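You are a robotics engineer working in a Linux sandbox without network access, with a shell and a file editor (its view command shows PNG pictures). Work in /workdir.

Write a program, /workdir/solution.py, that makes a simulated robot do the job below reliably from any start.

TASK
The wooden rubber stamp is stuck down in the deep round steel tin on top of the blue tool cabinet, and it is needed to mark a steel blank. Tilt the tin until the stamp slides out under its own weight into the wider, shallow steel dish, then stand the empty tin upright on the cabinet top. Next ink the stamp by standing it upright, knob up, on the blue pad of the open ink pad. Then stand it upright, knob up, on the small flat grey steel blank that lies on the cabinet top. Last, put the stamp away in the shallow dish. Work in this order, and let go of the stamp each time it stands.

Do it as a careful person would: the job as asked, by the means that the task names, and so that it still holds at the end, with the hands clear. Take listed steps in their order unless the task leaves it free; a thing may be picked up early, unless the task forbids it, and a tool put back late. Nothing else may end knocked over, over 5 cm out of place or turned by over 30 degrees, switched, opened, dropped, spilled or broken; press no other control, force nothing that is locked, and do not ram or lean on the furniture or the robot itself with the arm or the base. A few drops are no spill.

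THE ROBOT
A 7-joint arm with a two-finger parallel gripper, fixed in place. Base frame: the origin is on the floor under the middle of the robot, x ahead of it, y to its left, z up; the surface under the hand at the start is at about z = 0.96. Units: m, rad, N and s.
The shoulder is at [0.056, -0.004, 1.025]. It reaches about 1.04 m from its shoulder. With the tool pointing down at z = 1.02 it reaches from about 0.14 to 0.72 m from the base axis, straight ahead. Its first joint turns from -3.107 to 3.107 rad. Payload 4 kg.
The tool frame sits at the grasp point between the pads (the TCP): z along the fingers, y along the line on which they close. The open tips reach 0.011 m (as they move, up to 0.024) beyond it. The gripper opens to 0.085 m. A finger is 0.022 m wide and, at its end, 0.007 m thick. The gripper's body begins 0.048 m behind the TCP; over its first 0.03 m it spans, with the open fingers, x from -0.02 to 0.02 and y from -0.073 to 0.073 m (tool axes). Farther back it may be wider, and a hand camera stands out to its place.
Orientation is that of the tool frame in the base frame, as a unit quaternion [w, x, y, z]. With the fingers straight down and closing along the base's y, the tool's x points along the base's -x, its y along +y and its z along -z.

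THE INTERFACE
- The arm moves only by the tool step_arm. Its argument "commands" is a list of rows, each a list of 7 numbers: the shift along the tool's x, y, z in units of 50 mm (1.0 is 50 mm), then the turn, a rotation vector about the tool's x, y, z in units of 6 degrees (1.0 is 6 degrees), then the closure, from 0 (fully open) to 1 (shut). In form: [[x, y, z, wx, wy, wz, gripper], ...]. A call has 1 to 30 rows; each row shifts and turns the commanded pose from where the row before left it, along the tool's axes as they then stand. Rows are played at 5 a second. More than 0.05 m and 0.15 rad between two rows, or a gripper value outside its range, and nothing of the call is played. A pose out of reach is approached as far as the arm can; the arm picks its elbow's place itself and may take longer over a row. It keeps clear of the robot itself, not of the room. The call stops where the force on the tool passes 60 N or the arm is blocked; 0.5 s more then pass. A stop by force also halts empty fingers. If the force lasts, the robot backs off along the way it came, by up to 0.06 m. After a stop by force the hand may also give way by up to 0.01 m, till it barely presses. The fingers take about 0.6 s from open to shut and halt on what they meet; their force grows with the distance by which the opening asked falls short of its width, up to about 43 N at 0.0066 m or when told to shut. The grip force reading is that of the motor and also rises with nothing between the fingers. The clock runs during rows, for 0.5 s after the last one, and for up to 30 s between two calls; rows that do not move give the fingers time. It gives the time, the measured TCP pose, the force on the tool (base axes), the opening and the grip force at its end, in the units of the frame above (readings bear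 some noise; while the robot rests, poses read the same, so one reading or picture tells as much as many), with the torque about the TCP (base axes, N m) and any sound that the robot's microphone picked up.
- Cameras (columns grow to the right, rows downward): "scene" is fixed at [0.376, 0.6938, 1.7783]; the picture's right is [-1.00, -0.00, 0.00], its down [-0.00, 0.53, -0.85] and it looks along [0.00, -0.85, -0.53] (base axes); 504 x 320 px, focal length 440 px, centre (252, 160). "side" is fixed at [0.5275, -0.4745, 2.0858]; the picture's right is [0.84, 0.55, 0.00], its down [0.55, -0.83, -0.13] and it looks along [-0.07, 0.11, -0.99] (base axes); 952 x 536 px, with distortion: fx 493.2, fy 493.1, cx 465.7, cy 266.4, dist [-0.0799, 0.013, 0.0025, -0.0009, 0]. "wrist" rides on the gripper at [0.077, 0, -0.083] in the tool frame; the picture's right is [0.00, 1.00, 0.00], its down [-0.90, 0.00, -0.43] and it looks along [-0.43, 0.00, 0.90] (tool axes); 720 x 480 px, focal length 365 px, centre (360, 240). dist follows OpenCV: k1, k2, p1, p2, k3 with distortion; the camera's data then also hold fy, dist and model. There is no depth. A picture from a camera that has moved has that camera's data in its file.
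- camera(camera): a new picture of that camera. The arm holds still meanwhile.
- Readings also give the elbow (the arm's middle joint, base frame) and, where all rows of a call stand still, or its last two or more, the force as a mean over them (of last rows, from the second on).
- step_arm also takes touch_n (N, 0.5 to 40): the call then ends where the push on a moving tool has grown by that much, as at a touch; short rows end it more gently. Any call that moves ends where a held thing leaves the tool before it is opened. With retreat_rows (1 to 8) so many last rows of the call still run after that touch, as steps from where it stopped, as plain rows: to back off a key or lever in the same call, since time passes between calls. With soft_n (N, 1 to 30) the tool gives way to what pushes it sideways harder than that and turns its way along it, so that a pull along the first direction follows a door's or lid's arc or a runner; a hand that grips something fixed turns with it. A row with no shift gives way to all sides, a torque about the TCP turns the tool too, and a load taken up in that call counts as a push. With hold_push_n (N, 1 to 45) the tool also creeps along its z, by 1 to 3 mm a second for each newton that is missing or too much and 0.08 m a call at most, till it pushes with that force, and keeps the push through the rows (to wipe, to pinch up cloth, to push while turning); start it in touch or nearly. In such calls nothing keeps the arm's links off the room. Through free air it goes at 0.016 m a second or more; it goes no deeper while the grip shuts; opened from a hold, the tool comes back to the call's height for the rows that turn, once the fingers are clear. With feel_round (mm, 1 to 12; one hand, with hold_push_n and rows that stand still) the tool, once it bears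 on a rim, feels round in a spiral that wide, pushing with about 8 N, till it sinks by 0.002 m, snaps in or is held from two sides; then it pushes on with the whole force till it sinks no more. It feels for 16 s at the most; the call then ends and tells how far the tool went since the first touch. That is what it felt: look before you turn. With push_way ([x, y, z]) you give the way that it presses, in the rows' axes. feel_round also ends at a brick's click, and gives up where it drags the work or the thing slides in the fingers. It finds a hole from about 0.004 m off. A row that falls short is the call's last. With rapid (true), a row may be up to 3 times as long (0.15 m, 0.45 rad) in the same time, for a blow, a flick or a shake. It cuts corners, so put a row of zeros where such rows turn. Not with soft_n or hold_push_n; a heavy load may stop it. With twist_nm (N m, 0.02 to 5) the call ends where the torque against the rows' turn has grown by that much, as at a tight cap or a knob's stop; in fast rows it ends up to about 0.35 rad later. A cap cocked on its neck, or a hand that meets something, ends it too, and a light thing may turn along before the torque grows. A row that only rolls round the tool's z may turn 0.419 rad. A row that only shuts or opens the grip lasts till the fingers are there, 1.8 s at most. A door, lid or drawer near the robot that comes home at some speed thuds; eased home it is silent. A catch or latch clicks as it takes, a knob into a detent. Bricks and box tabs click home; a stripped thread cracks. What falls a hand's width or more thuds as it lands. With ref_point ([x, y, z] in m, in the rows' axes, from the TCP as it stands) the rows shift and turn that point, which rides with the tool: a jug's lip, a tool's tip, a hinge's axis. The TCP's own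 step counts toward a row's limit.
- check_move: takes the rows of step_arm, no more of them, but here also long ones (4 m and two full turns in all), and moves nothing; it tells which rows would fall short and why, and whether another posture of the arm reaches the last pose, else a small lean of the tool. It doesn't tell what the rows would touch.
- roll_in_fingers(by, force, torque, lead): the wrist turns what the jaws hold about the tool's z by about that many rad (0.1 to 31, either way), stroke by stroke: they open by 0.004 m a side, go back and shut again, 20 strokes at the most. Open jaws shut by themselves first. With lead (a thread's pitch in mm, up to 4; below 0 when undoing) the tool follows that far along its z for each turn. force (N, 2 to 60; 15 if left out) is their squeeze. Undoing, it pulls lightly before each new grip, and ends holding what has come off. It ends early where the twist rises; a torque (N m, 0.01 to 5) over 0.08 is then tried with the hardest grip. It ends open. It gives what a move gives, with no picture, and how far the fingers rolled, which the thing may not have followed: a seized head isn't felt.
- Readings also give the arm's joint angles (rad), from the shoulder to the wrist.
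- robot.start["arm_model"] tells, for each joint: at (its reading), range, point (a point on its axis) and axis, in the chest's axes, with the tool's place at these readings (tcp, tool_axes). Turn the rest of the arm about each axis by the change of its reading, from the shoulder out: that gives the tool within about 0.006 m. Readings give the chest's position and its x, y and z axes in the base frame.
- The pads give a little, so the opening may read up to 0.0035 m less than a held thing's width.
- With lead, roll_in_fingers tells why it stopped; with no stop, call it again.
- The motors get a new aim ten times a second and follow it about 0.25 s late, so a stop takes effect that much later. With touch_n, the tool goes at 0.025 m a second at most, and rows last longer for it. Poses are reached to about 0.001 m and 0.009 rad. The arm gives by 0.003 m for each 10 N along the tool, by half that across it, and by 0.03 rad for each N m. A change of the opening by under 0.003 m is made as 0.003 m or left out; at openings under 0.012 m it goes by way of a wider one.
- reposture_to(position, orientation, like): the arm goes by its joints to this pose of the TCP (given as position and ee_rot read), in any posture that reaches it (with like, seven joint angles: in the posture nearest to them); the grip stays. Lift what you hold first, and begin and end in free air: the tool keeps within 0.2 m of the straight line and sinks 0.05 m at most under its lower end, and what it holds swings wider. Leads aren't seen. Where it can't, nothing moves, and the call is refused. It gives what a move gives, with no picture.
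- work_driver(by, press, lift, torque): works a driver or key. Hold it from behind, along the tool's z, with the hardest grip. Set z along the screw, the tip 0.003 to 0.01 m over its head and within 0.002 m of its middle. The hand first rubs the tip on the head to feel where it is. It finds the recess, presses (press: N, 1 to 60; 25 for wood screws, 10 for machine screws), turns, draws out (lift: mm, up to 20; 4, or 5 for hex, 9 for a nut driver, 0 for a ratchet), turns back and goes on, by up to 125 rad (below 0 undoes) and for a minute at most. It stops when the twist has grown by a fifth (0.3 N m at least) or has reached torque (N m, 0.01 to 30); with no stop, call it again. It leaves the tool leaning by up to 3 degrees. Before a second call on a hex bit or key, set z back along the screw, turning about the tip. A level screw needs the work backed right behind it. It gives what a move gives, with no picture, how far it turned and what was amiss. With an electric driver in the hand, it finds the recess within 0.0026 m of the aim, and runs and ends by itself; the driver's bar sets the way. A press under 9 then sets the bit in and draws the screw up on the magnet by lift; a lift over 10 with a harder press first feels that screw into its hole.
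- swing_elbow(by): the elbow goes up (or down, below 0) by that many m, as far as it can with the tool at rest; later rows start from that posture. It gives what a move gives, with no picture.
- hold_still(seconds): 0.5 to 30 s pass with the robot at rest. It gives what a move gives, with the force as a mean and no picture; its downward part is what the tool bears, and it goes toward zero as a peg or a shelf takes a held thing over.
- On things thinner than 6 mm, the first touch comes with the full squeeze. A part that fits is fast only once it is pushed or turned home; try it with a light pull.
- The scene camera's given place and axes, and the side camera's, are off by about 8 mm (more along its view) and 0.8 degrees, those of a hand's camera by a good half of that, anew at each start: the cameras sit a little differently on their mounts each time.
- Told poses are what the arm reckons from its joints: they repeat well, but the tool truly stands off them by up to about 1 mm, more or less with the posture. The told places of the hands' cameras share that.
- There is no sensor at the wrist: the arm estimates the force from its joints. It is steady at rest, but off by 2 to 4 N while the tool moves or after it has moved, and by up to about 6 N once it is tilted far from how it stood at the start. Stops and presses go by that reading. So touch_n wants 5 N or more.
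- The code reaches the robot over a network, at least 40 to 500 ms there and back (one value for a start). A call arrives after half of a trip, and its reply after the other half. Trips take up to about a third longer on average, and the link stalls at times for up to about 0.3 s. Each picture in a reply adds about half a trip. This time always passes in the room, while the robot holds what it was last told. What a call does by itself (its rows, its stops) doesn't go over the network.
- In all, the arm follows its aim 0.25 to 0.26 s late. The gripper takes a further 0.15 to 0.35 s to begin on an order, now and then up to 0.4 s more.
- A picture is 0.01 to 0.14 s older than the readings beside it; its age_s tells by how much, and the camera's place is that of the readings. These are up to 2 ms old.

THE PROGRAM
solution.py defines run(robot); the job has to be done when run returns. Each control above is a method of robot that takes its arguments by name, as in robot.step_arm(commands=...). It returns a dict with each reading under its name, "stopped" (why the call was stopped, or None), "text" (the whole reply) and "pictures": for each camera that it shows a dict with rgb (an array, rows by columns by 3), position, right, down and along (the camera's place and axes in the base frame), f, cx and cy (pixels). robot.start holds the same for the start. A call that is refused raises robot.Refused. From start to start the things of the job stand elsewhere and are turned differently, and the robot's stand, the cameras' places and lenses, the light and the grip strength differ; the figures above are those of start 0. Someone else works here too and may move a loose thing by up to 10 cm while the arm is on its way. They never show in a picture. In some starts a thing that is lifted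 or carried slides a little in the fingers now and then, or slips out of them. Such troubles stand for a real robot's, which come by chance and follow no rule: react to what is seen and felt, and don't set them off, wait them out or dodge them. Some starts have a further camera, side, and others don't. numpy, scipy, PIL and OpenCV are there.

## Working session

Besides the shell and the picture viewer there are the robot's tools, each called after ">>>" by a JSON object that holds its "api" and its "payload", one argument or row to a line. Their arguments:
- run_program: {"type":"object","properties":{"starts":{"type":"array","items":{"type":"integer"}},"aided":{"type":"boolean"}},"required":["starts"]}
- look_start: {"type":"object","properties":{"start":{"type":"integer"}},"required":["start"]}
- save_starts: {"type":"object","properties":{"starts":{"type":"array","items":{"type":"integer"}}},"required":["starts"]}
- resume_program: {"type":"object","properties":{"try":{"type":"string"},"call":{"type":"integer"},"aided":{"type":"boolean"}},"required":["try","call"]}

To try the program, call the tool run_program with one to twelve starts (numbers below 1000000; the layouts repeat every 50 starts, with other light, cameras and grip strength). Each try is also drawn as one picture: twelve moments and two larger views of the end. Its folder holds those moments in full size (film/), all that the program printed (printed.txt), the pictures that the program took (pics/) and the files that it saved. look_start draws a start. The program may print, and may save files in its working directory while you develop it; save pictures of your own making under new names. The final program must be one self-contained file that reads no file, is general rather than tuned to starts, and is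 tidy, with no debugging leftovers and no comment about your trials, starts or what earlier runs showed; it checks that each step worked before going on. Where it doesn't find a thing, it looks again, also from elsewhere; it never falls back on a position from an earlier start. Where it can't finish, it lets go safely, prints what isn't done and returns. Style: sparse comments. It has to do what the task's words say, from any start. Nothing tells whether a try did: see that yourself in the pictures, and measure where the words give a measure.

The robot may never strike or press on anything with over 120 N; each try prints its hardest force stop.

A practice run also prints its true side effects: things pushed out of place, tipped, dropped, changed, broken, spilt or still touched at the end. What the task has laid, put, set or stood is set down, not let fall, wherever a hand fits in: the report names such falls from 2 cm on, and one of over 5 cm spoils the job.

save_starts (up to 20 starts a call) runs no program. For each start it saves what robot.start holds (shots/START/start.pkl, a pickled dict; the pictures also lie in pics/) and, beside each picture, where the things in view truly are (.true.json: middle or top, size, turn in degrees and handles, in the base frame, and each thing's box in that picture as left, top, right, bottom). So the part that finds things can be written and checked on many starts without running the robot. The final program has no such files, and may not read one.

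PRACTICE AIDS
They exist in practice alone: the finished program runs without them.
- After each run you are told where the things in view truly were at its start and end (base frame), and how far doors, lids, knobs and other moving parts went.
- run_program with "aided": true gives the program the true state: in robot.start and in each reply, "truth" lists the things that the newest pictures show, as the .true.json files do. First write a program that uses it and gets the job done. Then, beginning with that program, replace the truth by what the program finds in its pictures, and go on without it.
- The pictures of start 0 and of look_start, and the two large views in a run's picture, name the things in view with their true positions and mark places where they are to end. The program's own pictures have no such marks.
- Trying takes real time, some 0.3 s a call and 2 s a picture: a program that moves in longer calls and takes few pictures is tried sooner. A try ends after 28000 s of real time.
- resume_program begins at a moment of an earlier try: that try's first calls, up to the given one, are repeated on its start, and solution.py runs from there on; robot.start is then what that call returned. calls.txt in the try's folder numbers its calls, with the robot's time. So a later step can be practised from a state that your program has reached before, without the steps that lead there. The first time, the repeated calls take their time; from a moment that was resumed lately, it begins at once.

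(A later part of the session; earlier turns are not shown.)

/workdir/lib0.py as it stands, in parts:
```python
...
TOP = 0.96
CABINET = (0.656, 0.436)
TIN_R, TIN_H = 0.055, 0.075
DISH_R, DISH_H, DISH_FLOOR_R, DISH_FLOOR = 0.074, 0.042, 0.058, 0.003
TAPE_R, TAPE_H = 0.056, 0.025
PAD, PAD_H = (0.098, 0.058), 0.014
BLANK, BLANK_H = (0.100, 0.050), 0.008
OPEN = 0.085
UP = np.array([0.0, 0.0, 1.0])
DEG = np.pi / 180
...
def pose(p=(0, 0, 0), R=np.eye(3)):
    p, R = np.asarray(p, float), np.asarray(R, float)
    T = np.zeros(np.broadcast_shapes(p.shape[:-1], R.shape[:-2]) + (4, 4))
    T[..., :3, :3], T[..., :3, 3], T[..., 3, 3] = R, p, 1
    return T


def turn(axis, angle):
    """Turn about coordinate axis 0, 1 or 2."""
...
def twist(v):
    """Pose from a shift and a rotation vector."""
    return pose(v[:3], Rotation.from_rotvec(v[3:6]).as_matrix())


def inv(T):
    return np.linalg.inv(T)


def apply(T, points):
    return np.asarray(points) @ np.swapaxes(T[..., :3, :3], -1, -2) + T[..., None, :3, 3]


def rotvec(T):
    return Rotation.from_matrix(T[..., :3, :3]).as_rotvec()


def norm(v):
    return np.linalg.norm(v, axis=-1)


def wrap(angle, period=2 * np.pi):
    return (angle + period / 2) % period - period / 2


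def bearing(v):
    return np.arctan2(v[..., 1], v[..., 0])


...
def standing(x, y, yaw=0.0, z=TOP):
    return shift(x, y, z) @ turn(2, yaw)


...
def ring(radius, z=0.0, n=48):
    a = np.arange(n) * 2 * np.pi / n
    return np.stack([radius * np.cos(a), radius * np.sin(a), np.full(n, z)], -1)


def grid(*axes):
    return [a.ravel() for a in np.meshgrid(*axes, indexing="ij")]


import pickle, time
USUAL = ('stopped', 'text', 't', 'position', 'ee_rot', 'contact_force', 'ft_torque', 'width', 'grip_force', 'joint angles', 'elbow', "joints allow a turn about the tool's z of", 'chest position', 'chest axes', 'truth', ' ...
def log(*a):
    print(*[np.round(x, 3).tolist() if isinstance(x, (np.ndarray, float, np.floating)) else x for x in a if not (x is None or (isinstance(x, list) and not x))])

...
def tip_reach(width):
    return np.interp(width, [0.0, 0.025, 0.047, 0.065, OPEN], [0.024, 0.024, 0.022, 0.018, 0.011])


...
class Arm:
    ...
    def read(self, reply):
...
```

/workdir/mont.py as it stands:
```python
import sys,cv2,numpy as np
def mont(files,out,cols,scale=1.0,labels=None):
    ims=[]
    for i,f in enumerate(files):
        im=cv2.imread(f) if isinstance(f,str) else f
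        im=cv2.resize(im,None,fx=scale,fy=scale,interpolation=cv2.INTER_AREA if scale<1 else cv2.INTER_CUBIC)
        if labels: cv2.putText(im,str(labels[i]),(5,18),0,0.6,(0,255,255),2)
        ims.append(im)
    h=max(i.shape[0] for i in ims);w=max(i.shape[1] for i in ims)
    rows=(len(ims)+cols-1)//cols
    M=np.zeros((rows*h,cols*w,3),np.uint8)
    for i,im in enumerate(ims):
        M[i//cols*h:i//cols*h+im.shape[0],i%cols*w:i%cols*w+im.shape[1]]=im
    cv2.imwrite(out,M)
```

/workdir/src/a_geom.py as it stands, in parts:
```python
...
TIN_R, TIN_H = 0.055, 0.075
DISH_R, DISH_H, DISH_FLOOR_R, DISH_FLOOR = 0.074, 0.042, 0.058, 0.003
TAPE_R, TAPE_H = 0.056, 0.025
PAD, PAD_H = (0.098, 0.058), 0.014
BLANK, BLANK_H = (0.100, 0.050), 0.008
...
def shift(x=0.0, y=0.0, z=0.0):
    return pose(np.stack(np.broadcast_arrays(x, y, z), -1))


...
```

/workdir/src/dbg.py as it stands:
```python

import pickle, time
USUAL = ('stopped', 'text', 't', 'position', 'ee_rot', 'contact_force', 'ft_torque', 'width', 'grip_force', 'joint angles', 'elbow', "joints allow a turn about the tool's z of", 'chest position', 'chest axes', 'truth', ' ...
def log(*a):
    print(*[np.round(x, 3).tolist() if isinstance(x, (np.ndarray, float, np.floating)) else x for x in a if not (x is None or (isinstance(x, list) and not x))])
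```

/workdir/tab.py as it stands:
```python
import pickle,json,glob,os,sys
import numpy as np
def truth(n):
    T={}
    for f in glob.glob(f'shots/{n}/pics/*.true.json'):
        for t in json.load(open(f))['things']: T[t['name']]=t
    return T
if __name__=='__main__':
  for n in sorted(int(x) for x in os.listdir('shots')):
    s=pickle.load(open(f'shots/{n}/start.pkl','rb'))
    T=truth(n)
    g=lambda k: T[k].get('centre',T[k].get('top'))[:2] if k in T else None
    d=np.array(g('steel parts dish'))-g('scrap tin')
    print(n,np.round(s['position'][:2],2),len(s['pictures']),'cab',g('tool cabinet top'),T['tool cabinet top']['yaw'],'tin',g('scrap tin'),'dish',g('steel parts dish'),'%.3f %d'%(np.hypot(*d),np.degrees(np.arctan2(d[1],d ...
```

View /workdir/v/a.png

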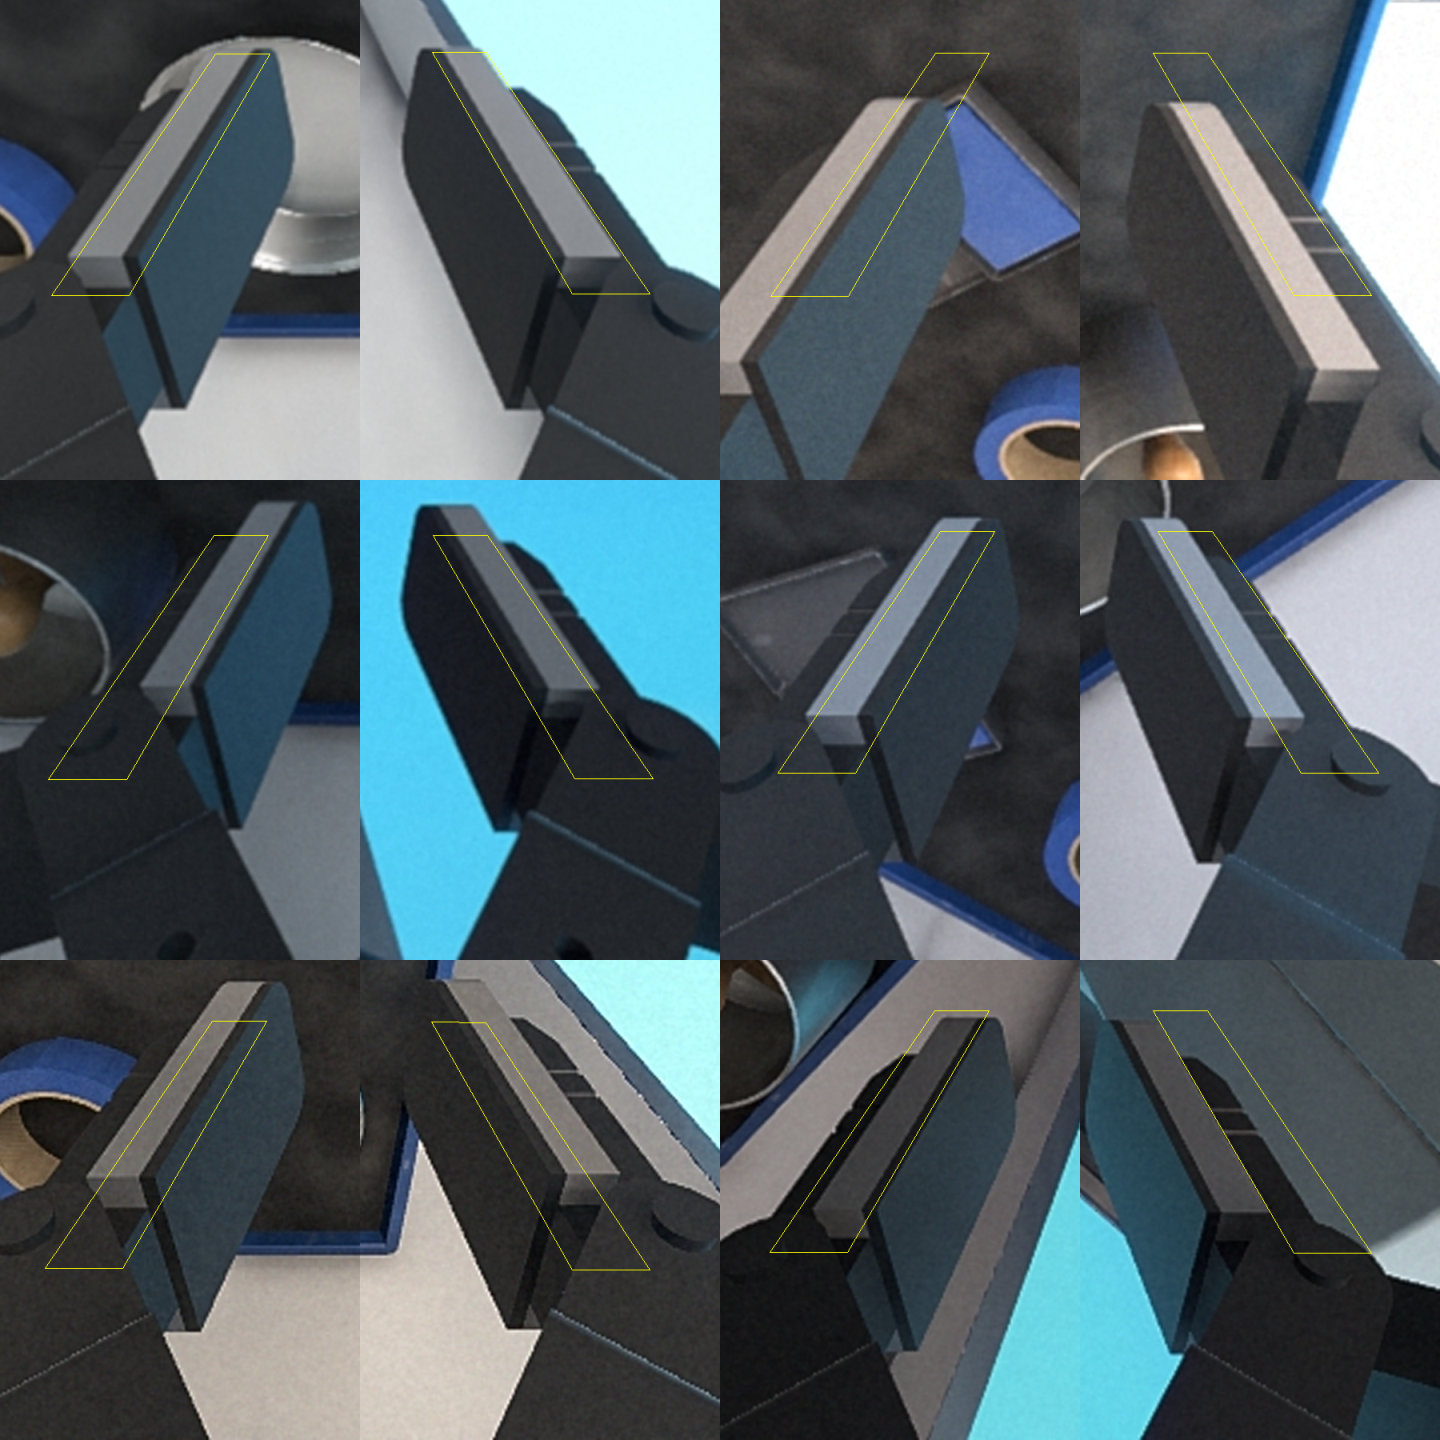

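```bash
cd /workdir; cat > src/c_vision.py <<'E'

# ---------------------------------------------------------------- pictures

def camera_pose(picture):
    axes = np.c_[picture["right"], picture["down"], picture["along"]]
    return pose(picture["position"], Rotation.from_matrix(axes).as_matrix())


def blur(image, sigma):
    return cv2.GaussianBlur(image, (0, 0), sigma)


def sample(image, uv):
    return ndimage.map_coordinates(image, [uv[..., 1], uv[..., 0]], order=1, mode="constant")


def slopes(image, sigma):
    soft = blur(image, sigma)
    return cv2.Sobel(soft, cv2.CV_32F, 1, 0) / 8, cv2.Sobel(soft, cv2.CV_32F, 0, 1) / 8


def edge_field(rgb, sigma, floor):
    """Cosine and sine of twice the edges' direction, near 1 in size on a clear edge."""
    gx, gy = slopes(np.log(rgb + 15), 0.8)
    c, s = blur((gx * gx - gy * gy).mean(-1), sigma), blur((2 * gx * gy).mean(-1), sigma)
    size = np.hypot(c, s) + floor ** 2
    return c / size, s / size


def blueness(rgb):
    r, g, b = cv2.split(blur(rgb, 0.8))
    return np.clip(((b - np.maximum(r, g)) / (b + 20) - 0.15) / 0.15, 0, 1)


def climb(score, start, spread, rounds=12, count=120):
    """Random search for the best parameters; score takes one candidate per row."""
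    rng = np.random.default_rng(0)
    best, cov = np.array(start, float), np.diag(np.square(spread))
    centre = best
    for _ in range(rounds):
        tries = np.vstack([best, centre, rng.multivariate_normal(centre, cov, count)])
        values = score(tries)
        elite = tries[np.argsort(-values)[:count // 8]]
        cov = 0.35 * cov + 0.65 * (elite - centre).T @ (elite - centre) / len(elite)
        best, centre = elite[0], elite.mean(0)
    return best, values.max()


class View:
    def __init__(self, picture, T=None, hand=None, width=OPEN):
        self.rgb = np.asarray(picture["rgb"], np.float32)
        self.T = camera_pose(picture) if T is None else T
        self.focal = np.array([picture["f"], picture.get("fy", picture["f"])])
        self.centre = np.array([picture["cx"], picture["cy"]]) - 0.5
        self.dist = picture.get("dist")
        self.hand = hand
        self.free = np.zeros(self.rgb.shape[:2], np.float32)
        self.free[3:-3, 3:-3] = 1
        if hand is not None:
            self.mask_fingers(width)

    def mask_fingers(self, width):
        half, tip = width / 2, tip_reach(width)
        for side in (-1, 1):
            for wide, near, far, back, front in ((0.012, -0.0005, 0.0085, 0.04, -0.001),
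                                                 (0.011, 0.007, 0.015, 0.04, 0.005),
                                                 (0.02, -0.002, 0.032, 0.052, 0.036),
                                                 (0.02, -0.004, 0.05, 0.07, 0.046)):
                corners = np.stack(grid([-wide, wide], side * (half + np.array([near, far])),
                                        [tip - back, tip - front]), -1)
                uv = self.project(apply(self.hand, corners)).round().astype(np.int32)
                cv2.fillConvexPoly(self.free, cv2.convexHull(uv), 0)

    def lens(self, local):
        xy = local[..., :2] / np.maximum(local[..., 2:], 0.01)
        if self.dist is not None:
            k1, k2, p1, p2, k3 = self.dist
            x, y = np.clip(np.moveaxis(xy, -1, 0), -1.5, 1.5)
            r = x * x + y * y
            g = 1 + r * (k1 + r * (k2 + r * k3))
            xy = np.stack([x * g + 2 * p1 * x * y + p2 * (r + 2 * x * x),
                           y * g + 2 * p2 * x * y + p1 * (r + 2 * y * y)], -1)
        return xy * self.focal + self.centre

    def project(self, points):
        return self.lens((points - self.T[:3, 3]) @ self.T[:3, :3])

    def on_plane(self, uv, z):
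        ray = self.T[:3, :3] @ np.r_[(uv - self.centre) / self.focal, 1]
        return self.T[:3, 3] + ray * (z - self.T[2, 3]) / ray[2]

    def from_above(self, x, y, z):
        """The level plane at z, and how much of it is in sight."""
        uv = self.project(np.stack(np.broadcast_arrays(x, y, z), -1)).astype(np.float32)
        rgb = cv2.remap(self.rgb, uv, None, cv2.INTER_LINEAR, borderMode=cv2.BORDER_REPLICATE)
        free = cv2.remap(self.free, uv, None, cv2.INTER_NEAREST)
        return rgb, cv2.erode(free, np.ones((3, 3)))


def calibrate(views, mount):
    """The wrist camera's pose in the tool frame, from the light sides of the open pads."""
    points, inward = [], []
    for side in (-1, 1):
        near, far, front, back = side * PAD_FACE[0], side * PAD_FACE[1], PAD_FACE[2], PAD_FACE[3]
        for z in np.linspace(back + 0.002, front - 0.005, 12):
            points += [(0.011, near, z), (0.011, far, z)]
            inward += [(0, side, 0), (0, -side, 0)]
        for y in np.linspace(near, far, 6)[1:-1]:
            points += [(0.011, y, back), (0.011 - PAD_FACE[4], y, back), (0.0105, y, front)]
            inward += [(0, 0, 1), (1, 0, 0), (0, 0, -1)]
    local = apply(inv(mount), points)
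    lens = views[0].lens
    normal = lens(local + 1e-4 * np.array(inward) @ mount[:3, :3]) - lens(local)
    along = lens(local + 1e-4 * np.cross(inward, np.where(np.array(inward)[:, :1], UP, [1, 0, 0])) @ mount[:3, :3])
    along = (along - lens(local)) / norm(along - lens(local))[:, None]
    normal -= along * (normal * along).sum(-1, keepdims=True)
    normal /= norm(normal)[:, None]
    red = np.mean([np.log(v.rgb[..., 0] + 15) for v in views], 0)

    def scorer(sigma):
        gx, gy = slopes(red, sigma)

        def score(X):
            uv = lens(apply(inv(pose(X[:, :3], Rotation.from_rotvec(X[:, 3:]).as_matrix())), local))
            rise = sample(gx, uv) * normal[:, 0] + sample(gy, uv) * normal[:, 1]
            prior = np.square(X / np.repeat([0.005, 0.006], 3)).sum(-1)
            return (rise / (np.abs(rise) + 0.25 / sigma)).mean(-1) - 0.0007 * prior
        return score

    steps = np.arange(-0.014, 0.0141, 0.0008)
    coarse = np.c_[np.stack(grid(steps, steps, steps[::2]), -1), np.zeros((len(steps) ** 2 * len(steps[::2]), 3))]
    best = coarse[scorer(2.0)(coarse).argmax()]
    best, value = climb(scorer(1.0), best, np.repeat([0.0006, 0.005], 3), 30, 160)
    log('calibrated', best * 1000, value)  #DBG
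    return mount @ twist(best), value


PAD_FACE = (0.0437, 0.05, 0.011, -0.0265, 0.0032)


def outline(shape, yaw, grow=0.0):
    """Points and outward normals of a circle (a radius) or a rectangle (two sides)."""
    if np.isscalar(shape):
        normals = ring(1.0, n=160)[:, :2]
        return normals * (shape + grow), normals
    a, b = np.array(shape) / 2 + grow
    u, v = np.linspace(-a, a, 62)[3:-3], np.linspace(-b, b, 42)[3:-3]
    points = np.r_[np.c_[u, 0 * u + b], np.c_[0 * v + a, v]]
    normals = np.r_[np.c_[0 * u, 0 * u + 1], np.c_[0 * v + 1, 0 * v]]
    R = turn(2, yaw)[:2, :2]
    return np.r_[points, -points] @ R.T, np.r_[normals, -normals] @ R.T


def along_outline(image, points, weights, cell):
    """For every place, the weighted mean of the image at the points about it."""
    n = int(np.abs(points).max() / cell) + 2
    kernel = np.zeros((2 * n + 1, 2 * n + 1), np.float32)
    at = points / cell + n
    base = np.floor(at).astype(int)
    for corner in ((0, 0), (0, 1), (1, 0), (1, 1)):
        share = np.prod(1 - np.abs(base + corner - at), -1)
        np.add.at(kernel, (base[:, 1] + corner[1], base[:, 0] + corner[0]), share * weights / len(points))
    return cv2.filter2D(image, -1, kernel, borderType=cv2.BORDER_CONSTANT)


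def best_place(x, y, score, yaws):
    """The pose on the grid with the highest score(yaw), and that score."""
    def peak(yaw):
        values = score(yaw)
        return values.max(), yaw, values.argmax()

    value, yaw, i = max(map(peak, yaws))
    if len(yaws) > 1:
        value, yaw, i = max(map(peak, yaw + (yaws[1] - yaws[0]) * np.linspace(-0.6, 0.6, 7)))
    return standing(x.flat[i], y.flat[i], yaw), float(value)


def find_cabinet(views):
    """The dark mat in its blue border; the frame's y points away from the robot."""
    cell = 0.006
    x, y = np.meshgrid(np.arange(-0.6, 1.3, cell), np.arange(-1.2, 1.2, cell))
    blue, dark, seen = np.zeros((3,) + x.shape, np.float32)
    for view in views:
        rgb, free = view.from_above(x, y, TOP + 0.008)
        blue += free * blur(cv2.dilate(blueness(rgb), np.ones((2, 2))), 1.0)
        dark += free * (1 - blueness(rgb)) * np.clip((130 - rgb.max(-1)) / 40, 0, 1)
        seen += free
    blue, dark = blue / np.maximum(seen, 1), dark / np.maximum(seen, 1)

    def score(yaw):
        inside = np.vstack([outline(CABINET, yaw, -g)[0] for g in (0.025, 0.045, 0.1)])
        return along_outline(blue, outline(CABINET, yaw, -0.004)[0], 1, cell) + along_outline(dark, inside, 1, cell)

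    T, value = best_place(x, y, score, np.arange(0, 180, 3) * DEG)
    return (T if T[:3, 1] @ T[:3, 3] > 0 else T @ turn(2, np.pi)), value


SHAPES = {"tape": (TAPE_R, TAPE_H), "pad": (PAD, PAD_H), "dish": (DISH_R, DISH_H),
          "tin": (TIN_R - 0.001, TIN_H), "blank": (BLANK, BLANK_H)}


def find(view, name, cabinet, others, near=None, reach=0.0):
    """Where a thing stands on the cabinet, or None."""
    shape, height = SHAPES[name]
    cell = 0.0015 if near is None else 0.001
    corners = apply(cabinet, np.stack(grid([-0.34, 0.34], [-0.23, 0.23], [0]), -1))[:, :2]
    low, high = corners.min(0), corners.max(0)
    if near is not None:
        low, high = near[:2, 3] - reach - 0.085, near[:2, 3] + reach + 0.085
    x, y = np.meshgrid(np.arange(low[0], high[0], cell), np.arange(low[1], high[1], cell))
    rgb, free = view.from_above(x, y, TOP + height)
    places = np.stack([x, y, 0 * x], -1)
    inside = np.abs(apply(inv(cabinet), places)[..., :2]) - np.array(CABINET) / 2
    handicap = 2.0 * (inside.max(-1) > (-0.02 if name == "blank" else -0.03))
    if near is not None:
        handicap += 2.0 * (norm(places[..., :2] - near[:2, 3]) > reach)
    for other, T in others.items():
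        if other != name and other in SHAPES and list(SHAPES).index(other) < list(SHAPES).index(name):
            handicap += 0.4 * (norm(places[..., :2] - T[:2, 3]) < 0.05)
            if (name, other) == ("blank", "pad"):
                local = np.abs(apply(inv(T), places))
                handicap += 0.25 * (np.hypot(local[..., 0], local[..., 1] - 0.072) < 0.022)
    blue = blueness(rgb) * free
    c, s = (f * free for f in edge_field(rgb, 0.0012 / cell, 20 * cell))

    def score(yaw):
        points, normals = outline(shape, yaw)
        twice = 2 * bearing(normals)
        seen = np.maximum(along_outline(free, points, 1, cell), 0.7)
        edges = along_outline(c, points, np.cos(twice), cell) + along_outline(s, points, np.sin(twice), cell)
        if name == "tape":
            return along_outline(blue, outline(shape, yaw, -0.008)[0], 1, cell) / seen * 0.6 + 0.4 * edges / seen - \
                along_outline(blue, outline(shape, yaw, -0.03)[0], 1, cell) - handicap
        if name == "pad":
            within = np.vstack([outline(shape, yaw, -g)[0] for g in (0.001, 0.004, 0.018)])
            around = np.vstack([outline(shape, yaw, g)[0] for g in (0.001, 0.004)])
            return (along_outline(blue, within, 1, cell) - along_outline(blue, around, 1, cell)) / seen - handicap
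        return edges / seen - along_outline(blue, outline(shape, yaw, -0.008)[0], 0.5, cell) - handicap

    T, value = best_place(x, y, score, [0.0] if np.isscalar(shape) else np.arange(0, 180, 5) * DEG)
    log('find', name, T[:2, 3], bearing(T[:3, 0]) / DEG, value)  #DBG
    find.value = value  #DBG
    return T if value > 0.55 else None

E
cat > tv.py <<'E'
import os,sys
os.system('cat src/a_geom.py src/dbg.py src/b_arm.py src/c_vision.py > lib0.py')
import lib0
from lib0 import *
from tab import truth
lib0.log=lambda *a:None
NM={'tape':'masking tape','pad':'ink pad','dish':'steel parts dish','tin':'scrap tin','blank':'short steel blank'}
def load(n):
    s=pickle.load(open(f'shots/{n}/start.pkl','rb')); a=Arm(type('R',(),{'start':s})); return s,a
if __name__=='__main__':
  res=[]
  for n in range(50):
    t0=time.time()
    s,a=load(n); P=s['pictures']; Tr=truth(n)
    mount=inv(a.T)@camera_pose(P['wrist'])
    m,val=calibrate([View(P['wrist'])],mount); t1=time.time()
    w=View(P['wrist'],a.T@m,a.T)
    cab,cv=find_cabinet([View(P['scene']),w]); t2=time.time()
    tc=Tr['tool cabinet top']
    line=f"{n} cal {np.round((inv(mount)@m)[:3,3]*1000,1)} {np.round(rotvec(inv(mount)@m)*1000)} {val:.2f} cab {np.round((cab[:2,3]-tc['top'][:2])*1000)} {wrap(bearing(cab[:3,0])/DEG-tc['yaw'],360):.0f} {cv:.2f}"
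    F={}
    for k in SHAPES:
        T=find(w,k,cab,F)
        if T is not None: F[k]=T
        if k=='tape': continue
        if T is None: line+=f' | {k} -({find.value:.2f})'; continue
        t=Tr[NM[k]]; e=(T[:2,3]-t['centre'][:2])
        if k=='pad': e=turn(2,t['yaw']*DEG)[:2,:2].T@e
        line+=f" | {k} {e[0]*1000:.0f},{e[1]*1000:.0f}"+(f",{wrap(bearing(T[:3,0])/DEG-t['yaw'],180):.0f}" if k in('pad','blank') else '')+f"({find.value:.2f})"
        res.append((n,k,e,T[:3,3]-a.T[:3,3]))
    print(line,flush=True)
  print(t1-t0,t2-t1,time.time()-t2)
  pickle.dump(res,open('res.pkl','wb'))
E
python3 tv.py
```

```text
0 cal [-0.3  5.9 -6.2] [  8. -11.   7.] 0.34 cab [-14.  18.] -1 1.41 | pad -12,-36,-1(0.58) | dish -11,1(0.64) | tin -13,-5(0.98) | blank -9,-3,-1(0.97)
1 cal [ 0.9  1.6 -2.8] [-5. -3.  2.] 0.29 cab [-4. 14.] -1 1.51 | pad -(0.48) | dish 5,4(0.74) | tin 4,-0(0.97) | blank 2,2,0(0.96)
2 cal [-2.   3.1  1.6] [ 4. -2.  6.] 0.24 cab [-38.  16.] 0 1.28 | pad -3,-39,0(0.64) | dish -3,2(0.98) | tin -3,1(0.98) | blank -2,3,0(0.97)
3 cal [3.9 2.8 3. ] [ 13. -11.  16.] 0.27 cab [-4.  4.] 0 1.33 | pad -(0.55) | dish -10,-2(0.71) | tin -8,-7(0.98) | blank -3,-2,-1(0.97)
4 cal [0.7 2.5 1. ] [-9.  6.  5.] 0.23 cab [-2. -2.] -1 1.33 | pad 3,-38,-1(0.74) | dish 2,-1(0.97) | tin 3,-1(0.98) | blank 2,1,0(0.97)
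5 cal [2.6 1.9 1.6] [  1. -15.  14.] 0.28 cab [-10.  18.] -1 1.07 | pad -6,-35,-1(0.73) | dish -8,-7(0.58) | tin -(0.55) | blank -5,-2,0(0.96)
6 cal [-3.8 -2.6 -7.1] [23. -3.  2.] 0.32 cab [-10.  14.] -1 1.43 | pad -0,-26,-1(0.59) | dish -15,-6(0.96) | tin -53,-198(0.58) | blank -7,-1,-1(0.96)
7 cal [ 6.6 -2.4  6.7] [  8. -20.   9.] 0.31 cab [-14. -12.] -1 1.25 | pad 6,-38,-2(0.65) | dish -5,-9(0.97) | tin -130,-173(0.60) | blank -4,-5,-1(0.97)
8 cal [-3.3 -1.5  2.2] [ 14. -11.   6.] 0.26 cab [-14.  10.] -2 1.29 | pad -(0.36) | dish -(0.50) | tin -5,-4(0.98) | blank -6,-1,0(0.96)
9 cal [-0.3  1.  -3.6] [ 18. -15.   6.] 0.32 cab [-22.   4.] 1 1.33 | pad -80,-222,37(0.55) | dish -14,-5(0.98) | tin -18,-9(0.76) | blank -9,-5,0(0.96)
10 cal [ 9.3 -2.  -6.6] [ 13. -15.   8.] 0.27 cab [-20.  -6.] -1 1.20 | pad -(0.53) | dish -17,-2(0.93) | tin -13,-6(0.97) | blank -10,0,-1(0.97)
11 cal [-0.2  1.6 -0. ] [ 13. -14.  17.] 0.25 cab [-8.  2.] -1 1.17 | pad 5,-30,0(0.78) | dish -10,2(0.56) | tin -6,-5(0.98) | blank -3,-1,-1(0.97)
12 cal [  2.7  -0.6 -10.1] [ 23. -13.   4.] 0.31 cab [-14.   6.] -2 1.18 | pad -3,-25,0(0.61) | dish -14,-2(0.97) | tin -12,-5(0.98) | blank -9,-3,0(0.96)
13 cal [-2.5  1.2  4.8] [ 13. -14.   2.] 0.31 cab [-22.  34.] 0 1.19 | pad -205,92,82(0.80) | dish -15,-3(0.72) | tin -87,-174(0.62) | blank -8,-7,-2(0.71)
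14 cal [ -1.    4.2 -11.2] [ 3. -6.  4.] 0.31 cab [ -8. -24.] 1 1.27 | pad -(0.21) | dish -(0.48) | tin -10,1(0.61) | blank -4,1,0(0.96)
15 cal [ 2.6 -1.3  9.9] [  5. -13.  19.] 0.29 cab [-4. -8.] -2 1.40 | pad -9,-45,-1(0.61) | dish -6,-11(0.97) | tin -2,-11(0.98) | blank -3,-5,-2(0.97)
16 cal [ 4.2  2.9 -1.9] [ 13. -14.  14.] 0.27 cab [-16. -14.] -2 1.09 | pad -(0.54) | dish -10,1(0.63) | tin -6,-4(0.98) | blank -7,-1,0(0.96)
17 cal [ 5.9  0.8 -2.4] [ 11. -16.   8.] 0.28 cab [4. 4.] 2 1.27 | pad -214,-2,-35(0.69) | dish -8,-8(0.68) | tin -3,-4(0.98) | blank -5,-4,-1(0.96)
18 cal [ 1.3  1.9 -5.9] [ 31. -13.   9.] 0.31 cab [-20.   6.] 0 1.35 | pad -(0.37) | dish -12,-4(0.98) | tin -211,-242(0.56) | blank -13,-7,-1(0.96)
19 cal [-1.8  3.1 -1.9] [ 10. -11.   4.] 0.30 cab [-8.  4.] 1 1.41 | pad -(0.23) | dish -(0.39) | tin -8,-6(0.60) | blank -7,-4,-1(0.96)
20 cal [-0.5  0.3 -7.1] [ 10. -12.   2.] 0.33 cab [-14.   2.] 0 1.44 | pad -4,-38,0(0.56) | dish -11,-3(0.98) | tin -13,-7(0.77) | blank -8,-5,-1(0.92)
21 cal [ 4.6  3.1 -8.1] [ 15. -15.   5.] 0.32 cab [-16.   4.] -1 1.38 | pad -(0.36) | dish -13,-2(0.98) | tin -7,-3(0.99) | blank -6,-1,-1(0.96)
22 cal [ 1.1 -1.8  6.8] [ 23. -10.  15.] 0.31 cab [34. 12.] 1 1.25 | pad -11,-43,1(0.76) | dish -20,-9(0.98) | tin -85,-154(0.57) | blank -12,-7,0(0.95)
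23 cal [-0.9  4.  10.6] [  8. -17.  18.] 0.28 cab [ 8. 16.] 2 1.22 | pad -(0.35) | dish -(0.36) | tin -(0.44) | blank -8,-2,0(0.96)
24 cal [-3.4  3.4  7.8] [ 6.  0. -2.] 0.22 cab [-14.  16.] 0 1.59 | pad -(0.47) | dish -7,5(0.98) | tin -6,2(0.98) | blank -5,3,1(0.97)
25 cal [ 1.4 -0.7 -7.1] [ 6. -6.  9.] 0.30 cab [-14.  10.] -2 1.10 | pad 6,-40,0(0.64) | dish -7,-1(0.97) | tin -4,-4(0.97) | blank -3,0,-1(0.96)
26 cal [ 2.2 -1.1  1.6] [  7. -15.  20.] 0.30 cab [-14.  -8.] -2 1.33 | pad -(0.52) | dish -7,-10(0.83) | tin 1,-12(0.98) | blank 0,-7,-2(0.96)
27 cal [-1.1 -0.4  0.4] [-11.  -2.  -3.] 0.24 cab [ -2. -14.] -1 1.36 | pad -(0.51) | dish 2,2(0.97) | tin 5,-0(0.98) | blank 3,3,-1(0.97)
28 cal [3.5 1.1 6.1] [  8. -14.   8.] 0.29 cab [-16. -14.] 0 1.26 | pad -(0.17) | dish -(0.39) | tin -(0.49) | blank -7,-3,0(0.96)
29 cal [ 3.   0.4 -4. ] [-3. -3.  7.] 0.28 cab [-32. -26.] 1 1.24 | pad -(0.55) | dish 4,-3(0.92) | tin 1,1(0.86) | blank 1,-1,0(0.96)
30 cal [ 1.4 -0.5 -5.1] [17. -3. -8.] 0.30 cab [-14.  16.] 0 1.35 | pad 5,-23,1(0.86) | dish -13,-1(0.98) | tin -13,-5(0.98) | blank -9,-0,0(0.97)
31 cal [-1.7  3.8  1.2] [-4. -2.  3.] 0.29 cab [-2.  8.] 1 1.22 | pad 1,-46,0(0.63) | dish -6,7(0.75) | tin -71,-103(0.55) | blank -4,4,-0(0.97)
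32 cal [ 2.3  1.9 -0.2] [12. -9.  5.] 0.32 cab [-14. -12.] -1 1.17 | pad 7,-27,0(0.74) | dish -11,-5(0.97) | tin -15,-8(0.86) | blank -8,-4,-1(0.96)
33 cal [  2.9   5.1 -12. ] [20. -9.  5.] 0.34 cab [-16.  -2.] 0 1.45 | pad 46,-213,42(0.57) | dish -17,-6(0.69) | tin -113,-155(0.66) | blank -12,-5,-1(0.96)
34 cal [ 2.3  7.7 -5.6] [ 18. -16.  14.] 0.26 cab [-2. 32.] -1 1.19 | pad 8,-40,0(0.62) | dish -7,-2(0.98) | tin -7,-4(0.98) | blank -5,-2,0(0.97)
35 cal [-2.5  1.7 -5.8] [  7. -14.  -1.] 0.29 cab [-8.  8.] 1 1.41 | pad -(0.22) | dish -6,-1(0.97) | tin -5,1(0.66) | blank -5,0,0(0.96)
36 cal [ 2.3  4.  -2.7] [ 4. -1.  5.] 0.32 cab [-20.  10.] -1 1.31 | pad -(0.24) | dish -15,-2(0.97) | tin -(0.53) | blank -129,70,51(0.69)
37 cal [ 2.  -3.7  5.4] [ 11. -17.   8.] 0.27 cab [8. 0.] 2 1.24 | pad 34,217,24(0.71) | dish -9,-6(0.96) | tin -7,-2(0.89) | blank -6,-3,-1(0.97)
38 cal [ 2.1  1.7 -4.8] [ 15. -17.   8.] 0.27 cab [-14.   2.] 1 1.29 | pad -(0.44) | dish -8,-3(0.97) | tin -7,-4(0.98) | blank -6,-3,0(0.97)
39 cal [-0.4 -0.3 -4.5] [  7. -12.  16.] 0.25 cab [-2. -6.] 1 1.22 | pad -(0.42) | dish -10,-7(0.79) | tin -4,-6(0.98) | blank -5,-2,-1(0.96)
40 cal [1.1 2.9 2. ] [-1. -1.  6.] 0.25 cab [ 4. 18.] 0 1.28 | pad -(0.29) | dish -(0.50) | tin -3,2(0.67) | blank 2,0,0(0.97)
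41 cal [-2.3 -1.6 -5.3] [ 20. -11.  11.] 0.31 cab [-4.  4.] -1 1.68 | pad -(0.48) | dish -6,-1(0.97) | tin -(0.45) | blank -3,-1,-1(0.96)
42 cal [ 3.   0.1 -8.3] [  1. -18.  11.] 0.31 cab [-4. 10.] 0 1.19 | pad -10,-38,-1(0.62) | dish -4,-9(0.87) | tin -2,-8(0.98) | blank -1,-4,-1(0.96)
43 cal [ 3.9  6.1 -8.1] [ 6. -8. 15.] 0.26 cab [ 4. -2.] 1 1.50 | pad 140,-72,10(0.70) | dish -7,-3(0.97) | tin -2,-3(0.98) | blank -3,1,-2(0.97)
44 cal [-5.1 -1.7 -8.1] [ 9. -9. 13.] 0.29 cab [2. 6.] 0 1.24 | pad 6,-32,-1(0.69) | dish -(0.55) | tin -5,-5(0.98) | blank -5,-2,-1(0.96)
45 cal [4.7 0.9 2.8] [  6. -14.  13.] 0.28 cab [ 2. 18.] 1 1.12 | pad -(0.29) | dish -7,-6(0.85) | tin -3,-2(0.59) | blank -6,-2,-1(0.96)
46 cal [ 3.6 -1.4 -4.8] [11. -7. 16.] 0.27 cab [-8. 14.] 0 1.30 | pad -(0.51) | dish -6,-3(0.97) | tin -6,-1(0.97) | blank -5,-1,-1(0.66)
47 cal [0.7 1.6 0.5] [ 3. -9.  2.] 0.30 cab [-112.  126.] -90 1.15 | pad -(0.37) | dish -(0.48) | tin -(0.52) | blank -9,-2,0(0.96)
48 cal [ 5.7  2.6 -3. ] [ -3.   3. -14.] 0.22 cab [-12.  -8.] -0 1.37 | pad -(0.19) | dish 12,11(0.71) | tin 5,7(0.96) | blank -(0.45)
49 cal [0.5 2.6 9.1] [19. -0.  5.] 0.27 cab [-14.  10.] -1 1.24 | pad 10,-35,-1(0.66) | dish -16,-0(0.82) | tin -11,-4(0.98) | blank -8,-1,-1(0.97)
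0.27791380882263184 0.7012786865234375 2.589886426925659
```

```bash
cd /workdir; cat > t2.py <<'E'
from tv import *
from mont import mont
ims=[]
for n in (47,2,5,29):
    s,a=load(n); P=s['pictures']; tc=truth(n)['tool cabinet top']['top']
    x,y=np.meshgrid(np.arange(-0.3,0.3,0.002)+tc[0],np.arange(-0.4,0.4,0.002)+tc[1])
    for c in ('scene','side'):
        rgb,free=View(P[c]).from_above(x,y,TOP+0.008)
        ims.append(rgb[...,::-1].astype(np.uint8).copy()); 
        if c=='scene': ims.append(np.dstack([blueness(rgb)*255]*3).astype(np.uint8))
mont(ims,'v/a.png',6,0.8)
ims=[]
for n in (6,34,41,30):
    s,a=load(n); P=s['pictures']; t=truth(n)['ink pad']
    u,v=np.meshgrid(np.arange(-0.07,0.07,0.0004),np.arange(-0.09,0.09,0.0004))
    Q=apply(standing(*t['centre'][:2],t['yaw']*DEG),np.stack([u,v,0*u],-1))
    rgb,free=View(P['wrist']).from_above(Q[...,0],Q[...,1],TOP+0.012)
    im=rgb[...,::-1].astype(np.uint8).copy()
    for k in range(0,450,25): cv2.line(im,(0,k),(8,k),(0,255,255)); cv2.line(im,(k,0),(k,8),(0,255,255))
    ims.append(im)
mont(ims,'v/b.png',4,1)
a=cv2.imread('v/a.png');b=cv2.imread('v/b.png'); mont([a,b],'v/a.png',1)
E
python3 t2.py
```

```text
(no output)
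```

View /workdir/v/a.png

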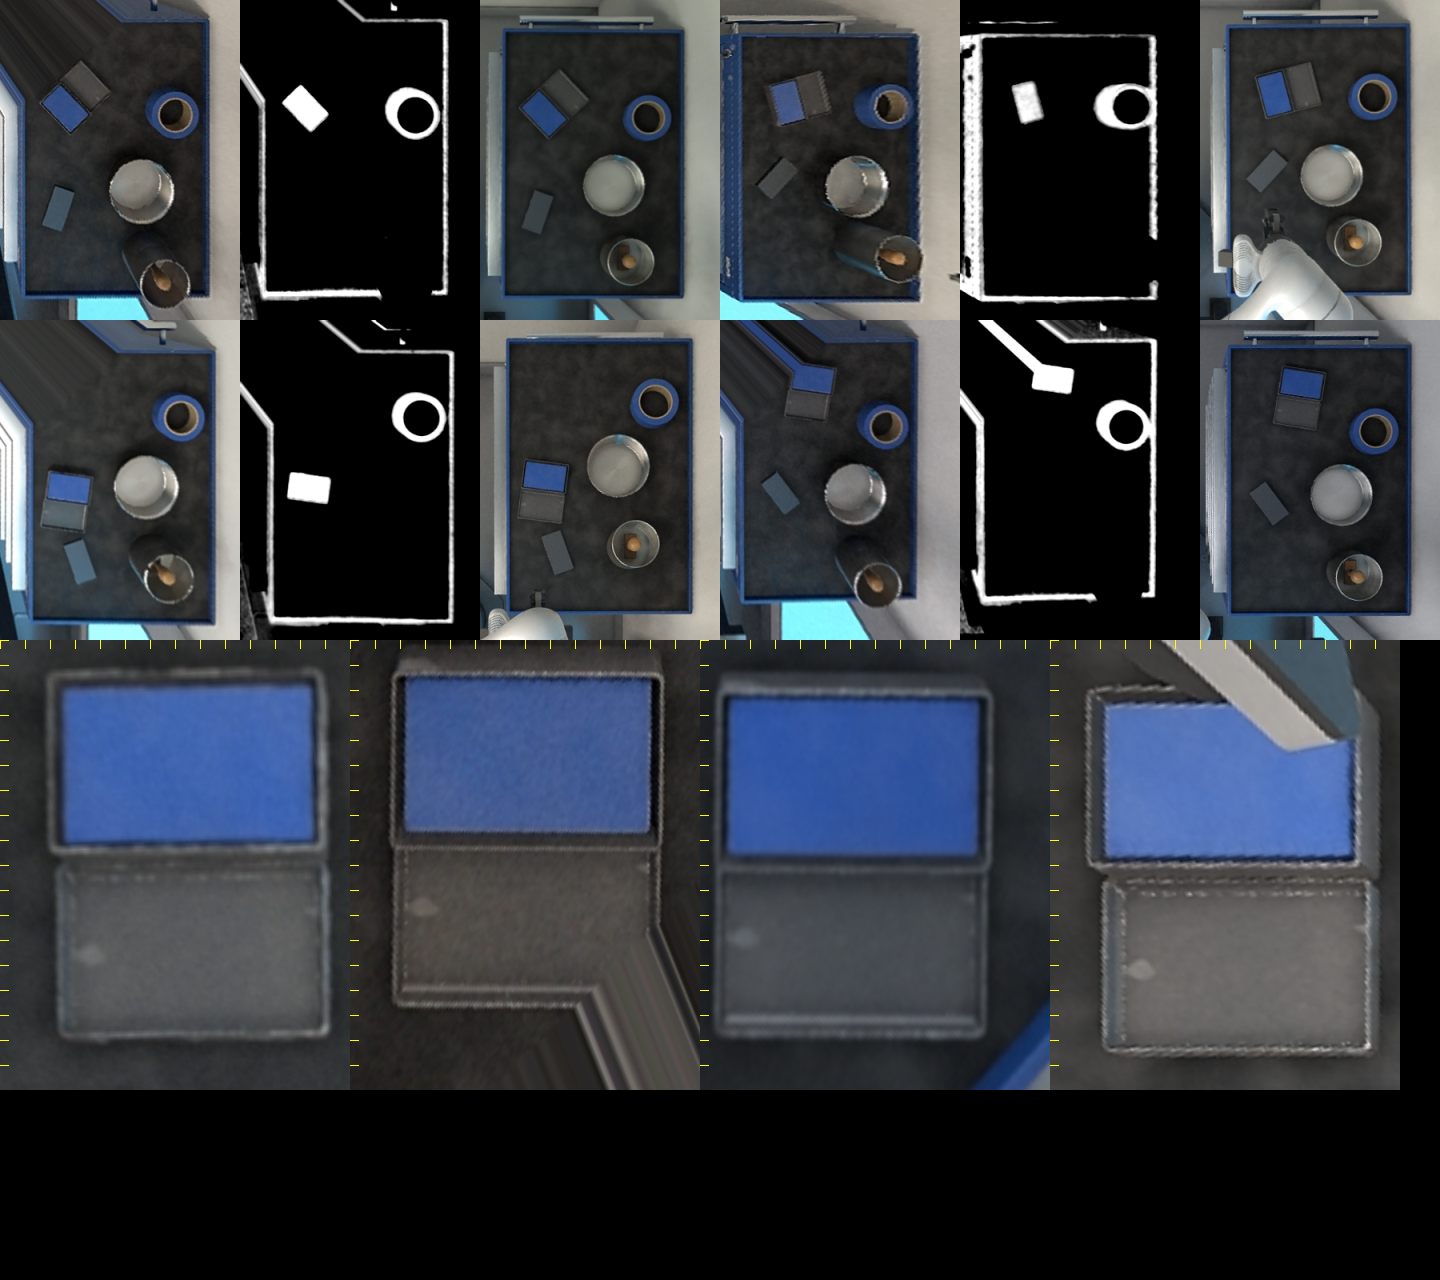

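```bash
cd /workdir; python3 - <<'E'
s=open('src/c_vision.py').read()
a=s.index('def calibrate('); b=s.index('def outline(')
s=s[:a]+'''def calibrate(views, mount):
    """The wrist camera's pose in the tool frame, from the light sides of the open pads."""
    near, far, front, back = PAD_FACE
    points, inward = [], []
    for side in (-1, 1):
        for z in np.linspace(back + 0.002, front - 0.005, 12):
            points += [(0.011, side * near, z), (0.011, side * far, z)]
            inward += [(0, side, 0), (0, -side, 0)]
        for y in np.linspace(near, far, 6)[1:-1]:
            points += [(0.011, side * y, back), (0.011, side * y, front)]
            inward += [(0, 0, 1), (0, 0, -1)]
    points, inward = np.array(points), np.array(inward)
    red = np.mean([np.log(v.rgb[..., 0] + 15) for v in views], 0)

    def mounts(X):
        return shift(*X[:, :3].T) @ turn(2, X[:, 3]) @ mount

    def score(X, sigma):
        soft = blur(red, sigma)
        inner, outer = (sample(soft, views[0].lens(apply(inv(mounts(X)), points + k * 3e-4 * sigma * inward)))
                        for k in (1, -1))
        return ((inner - outer) / (np.abs(inner - outer) + 0.4)).mean(-1)

    steps = np.arange(-0.015, 0.015, 0.001)
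    coarse = np.stack(grid(steps, steps, steps, [0.0]), -1)
    best = coarse[score(coarse, 2.0).argmax()]
    best, value = climb(lambda X: score(X, 1.0), best, [0.0006, 0.0006, 0.0006, 0.005], 20)
    log('calibrated', best * 1000, value)  #DBG
    return mounts(best[None])[0], value


PAD_FACE = (0.0437, 0.05, 0.011, -0.0265)


'''+s[b:]
s=s.replace('''        dark += free * (1 - blueness(rgb)) * np.clip((130 - rgb.max(-1)) / 40, 0, 1)
        seen += free
    blue, dark = blue / np.maximum(seen, 1), dark / np.maximum(seen, 1)
''','''        dark += free * (1 - blueness(rgb)) * np.clip((130 - rgb.max(-1)) / 40, 0, 1)
        seen += free
    blue, dark = (blue + 0.03) / (seen + 0.1), (dark + 0.08) / (seen + 0.1)
''').replace("def find_cabinet(views):","def find_cabinet(views, slack):").replace("blur(cv2.dilate(blueness(rgb), np.ones((2, 2))), 1.0)","blur(cv2.dilate(blueness(rgb), np.ones((slack, slack))), 0.3 + slack / 2)")
open('src/c_vision.py','w').write(s)
s=open('src/a_geom.py').read()
s=s.replace("PAD, PAD_H = (0.098, 0.058), 0.014","PAD, PAD_H = (0.100, 0.063), 0.013").replace("0.074, 0.042, 0.058, 0.003","0.074, 0.042, 0.058, 0.014")
open('src/a_geom.py','w').write(s)
E
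cat > t3.py <<'E'
from tv import *
D=[]
for n in range(50):
    s,a=load(n); P=s['pictures']; mount=inv(a.T)@camera_pose(P['wrist']); v=View(P['wrist'])
    m,val=calibrate([v],mount)
    near,far,front,back=lib0.PAD_FACE; red=blur(np.log(v.rgb[...,0]+15),0.6)
    row=[]
    for side in (-1,1):
      for kind in range(6):
        t=np.linspace(0.15,0.85,20)
        zz=back+(front-back)*(t*0.5+0.5*(kind%2))*0.9
        if kind<2: p=np.c_[0*t+.011,side*near+0*t,zz]; d=np.array([0,side,0])
        elif kind<4: p=np.c_[0*t+.011,side*far+0*t,zz]; d=np.array([0,-side,0])
        elif kind==4: p=np.c_[0*t+.011,side*(near+(far-near)*t),0*t+back]; d=np.array([0,0,1])
        else: p=np.c_[0*t+.011,side*(near+(far-near)*t),0*t+front]; d=np.array([0,0,-1])
        o=np.arange(-0.002,0.002,0.00002)*(1 if kind>=4 else .5)
        prof=sample(red,v.lens(apply(inv(m),p[None]+o[:,None,None]*d))).mean(1)
        g=np.gradient(ndimage.gaussian_filter1d(prof,8)); row.append(o[g.argmax()]*1000)
    D.append(np.r_[row,(m[:3,3]-mount[:3,3])*1000,rotvec(m@inv(mount))[2]*1000,val])
D=np.array(D); np.set_printoptions(precision=2,suppress=True,linewidth=200)
print(np.median(D,0)); print(D.mean(0)); print(D.std(0)); print(D[:,-1].min())
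E
python3 t3.py
```

```text
[ 0.48  0.46  0.39  0.38 -0.2  -0.31 -0.16 -0.11 -0.12 -0.19 -0.04  0.52  0.13  1.37 -1.44  9.69  0.34]
[ 0.5   0.44  0.39  0.35 -0.3  -0.25 -0.02  0.    0.05 -0.02  0.16  0.34  0.35  1.31 -0.7  14.03  0.33]
[ 0.21  0.28  0.18  0.22  0.8   0.81  0.31  0.28  0.36  0.42  0.77  1.1   3.72  3.49  5.74 12.72  0.03]
0.251036673784256
```

```bash
cd /workdir; cat > t4.py <<'E'
from tv import *
from mont import mont
ims=[]
for n in (1,7,21,34):
    s,a=load(n); P=s['pictures']; mount=inv(a.T)@camera_pose(P['wrist']); v=View(P['wrist'])
    m,val=calibrate([v],mount)
    near,far,front,back=lib0.PAD_FACE
    im=cv2.resize(P['wrist']['rgb'][...,::-1],None,fx=4,fy=4,interpolation=cv2.INTER_CUBIC)
    for sg in (-1,1):
        Q=np.array([[.011,sg*near,front],[.011,sg*far,front],[.011,sg*far,back],[.011,sg*near,back]])
        u=v.lens(apply(inv(m),Q)); cv2.polylines(im,[((u+.5)*4).astype(np.int32)],True,(0,255,255),1)
    ims.append(np.hstack([im[1130:1650,500:1000],im[1130:1650,1900:2400]]))
mont(ims,'v/a.png',2,0.8)
E
python3 t4.py
```

```text
(no output)
```

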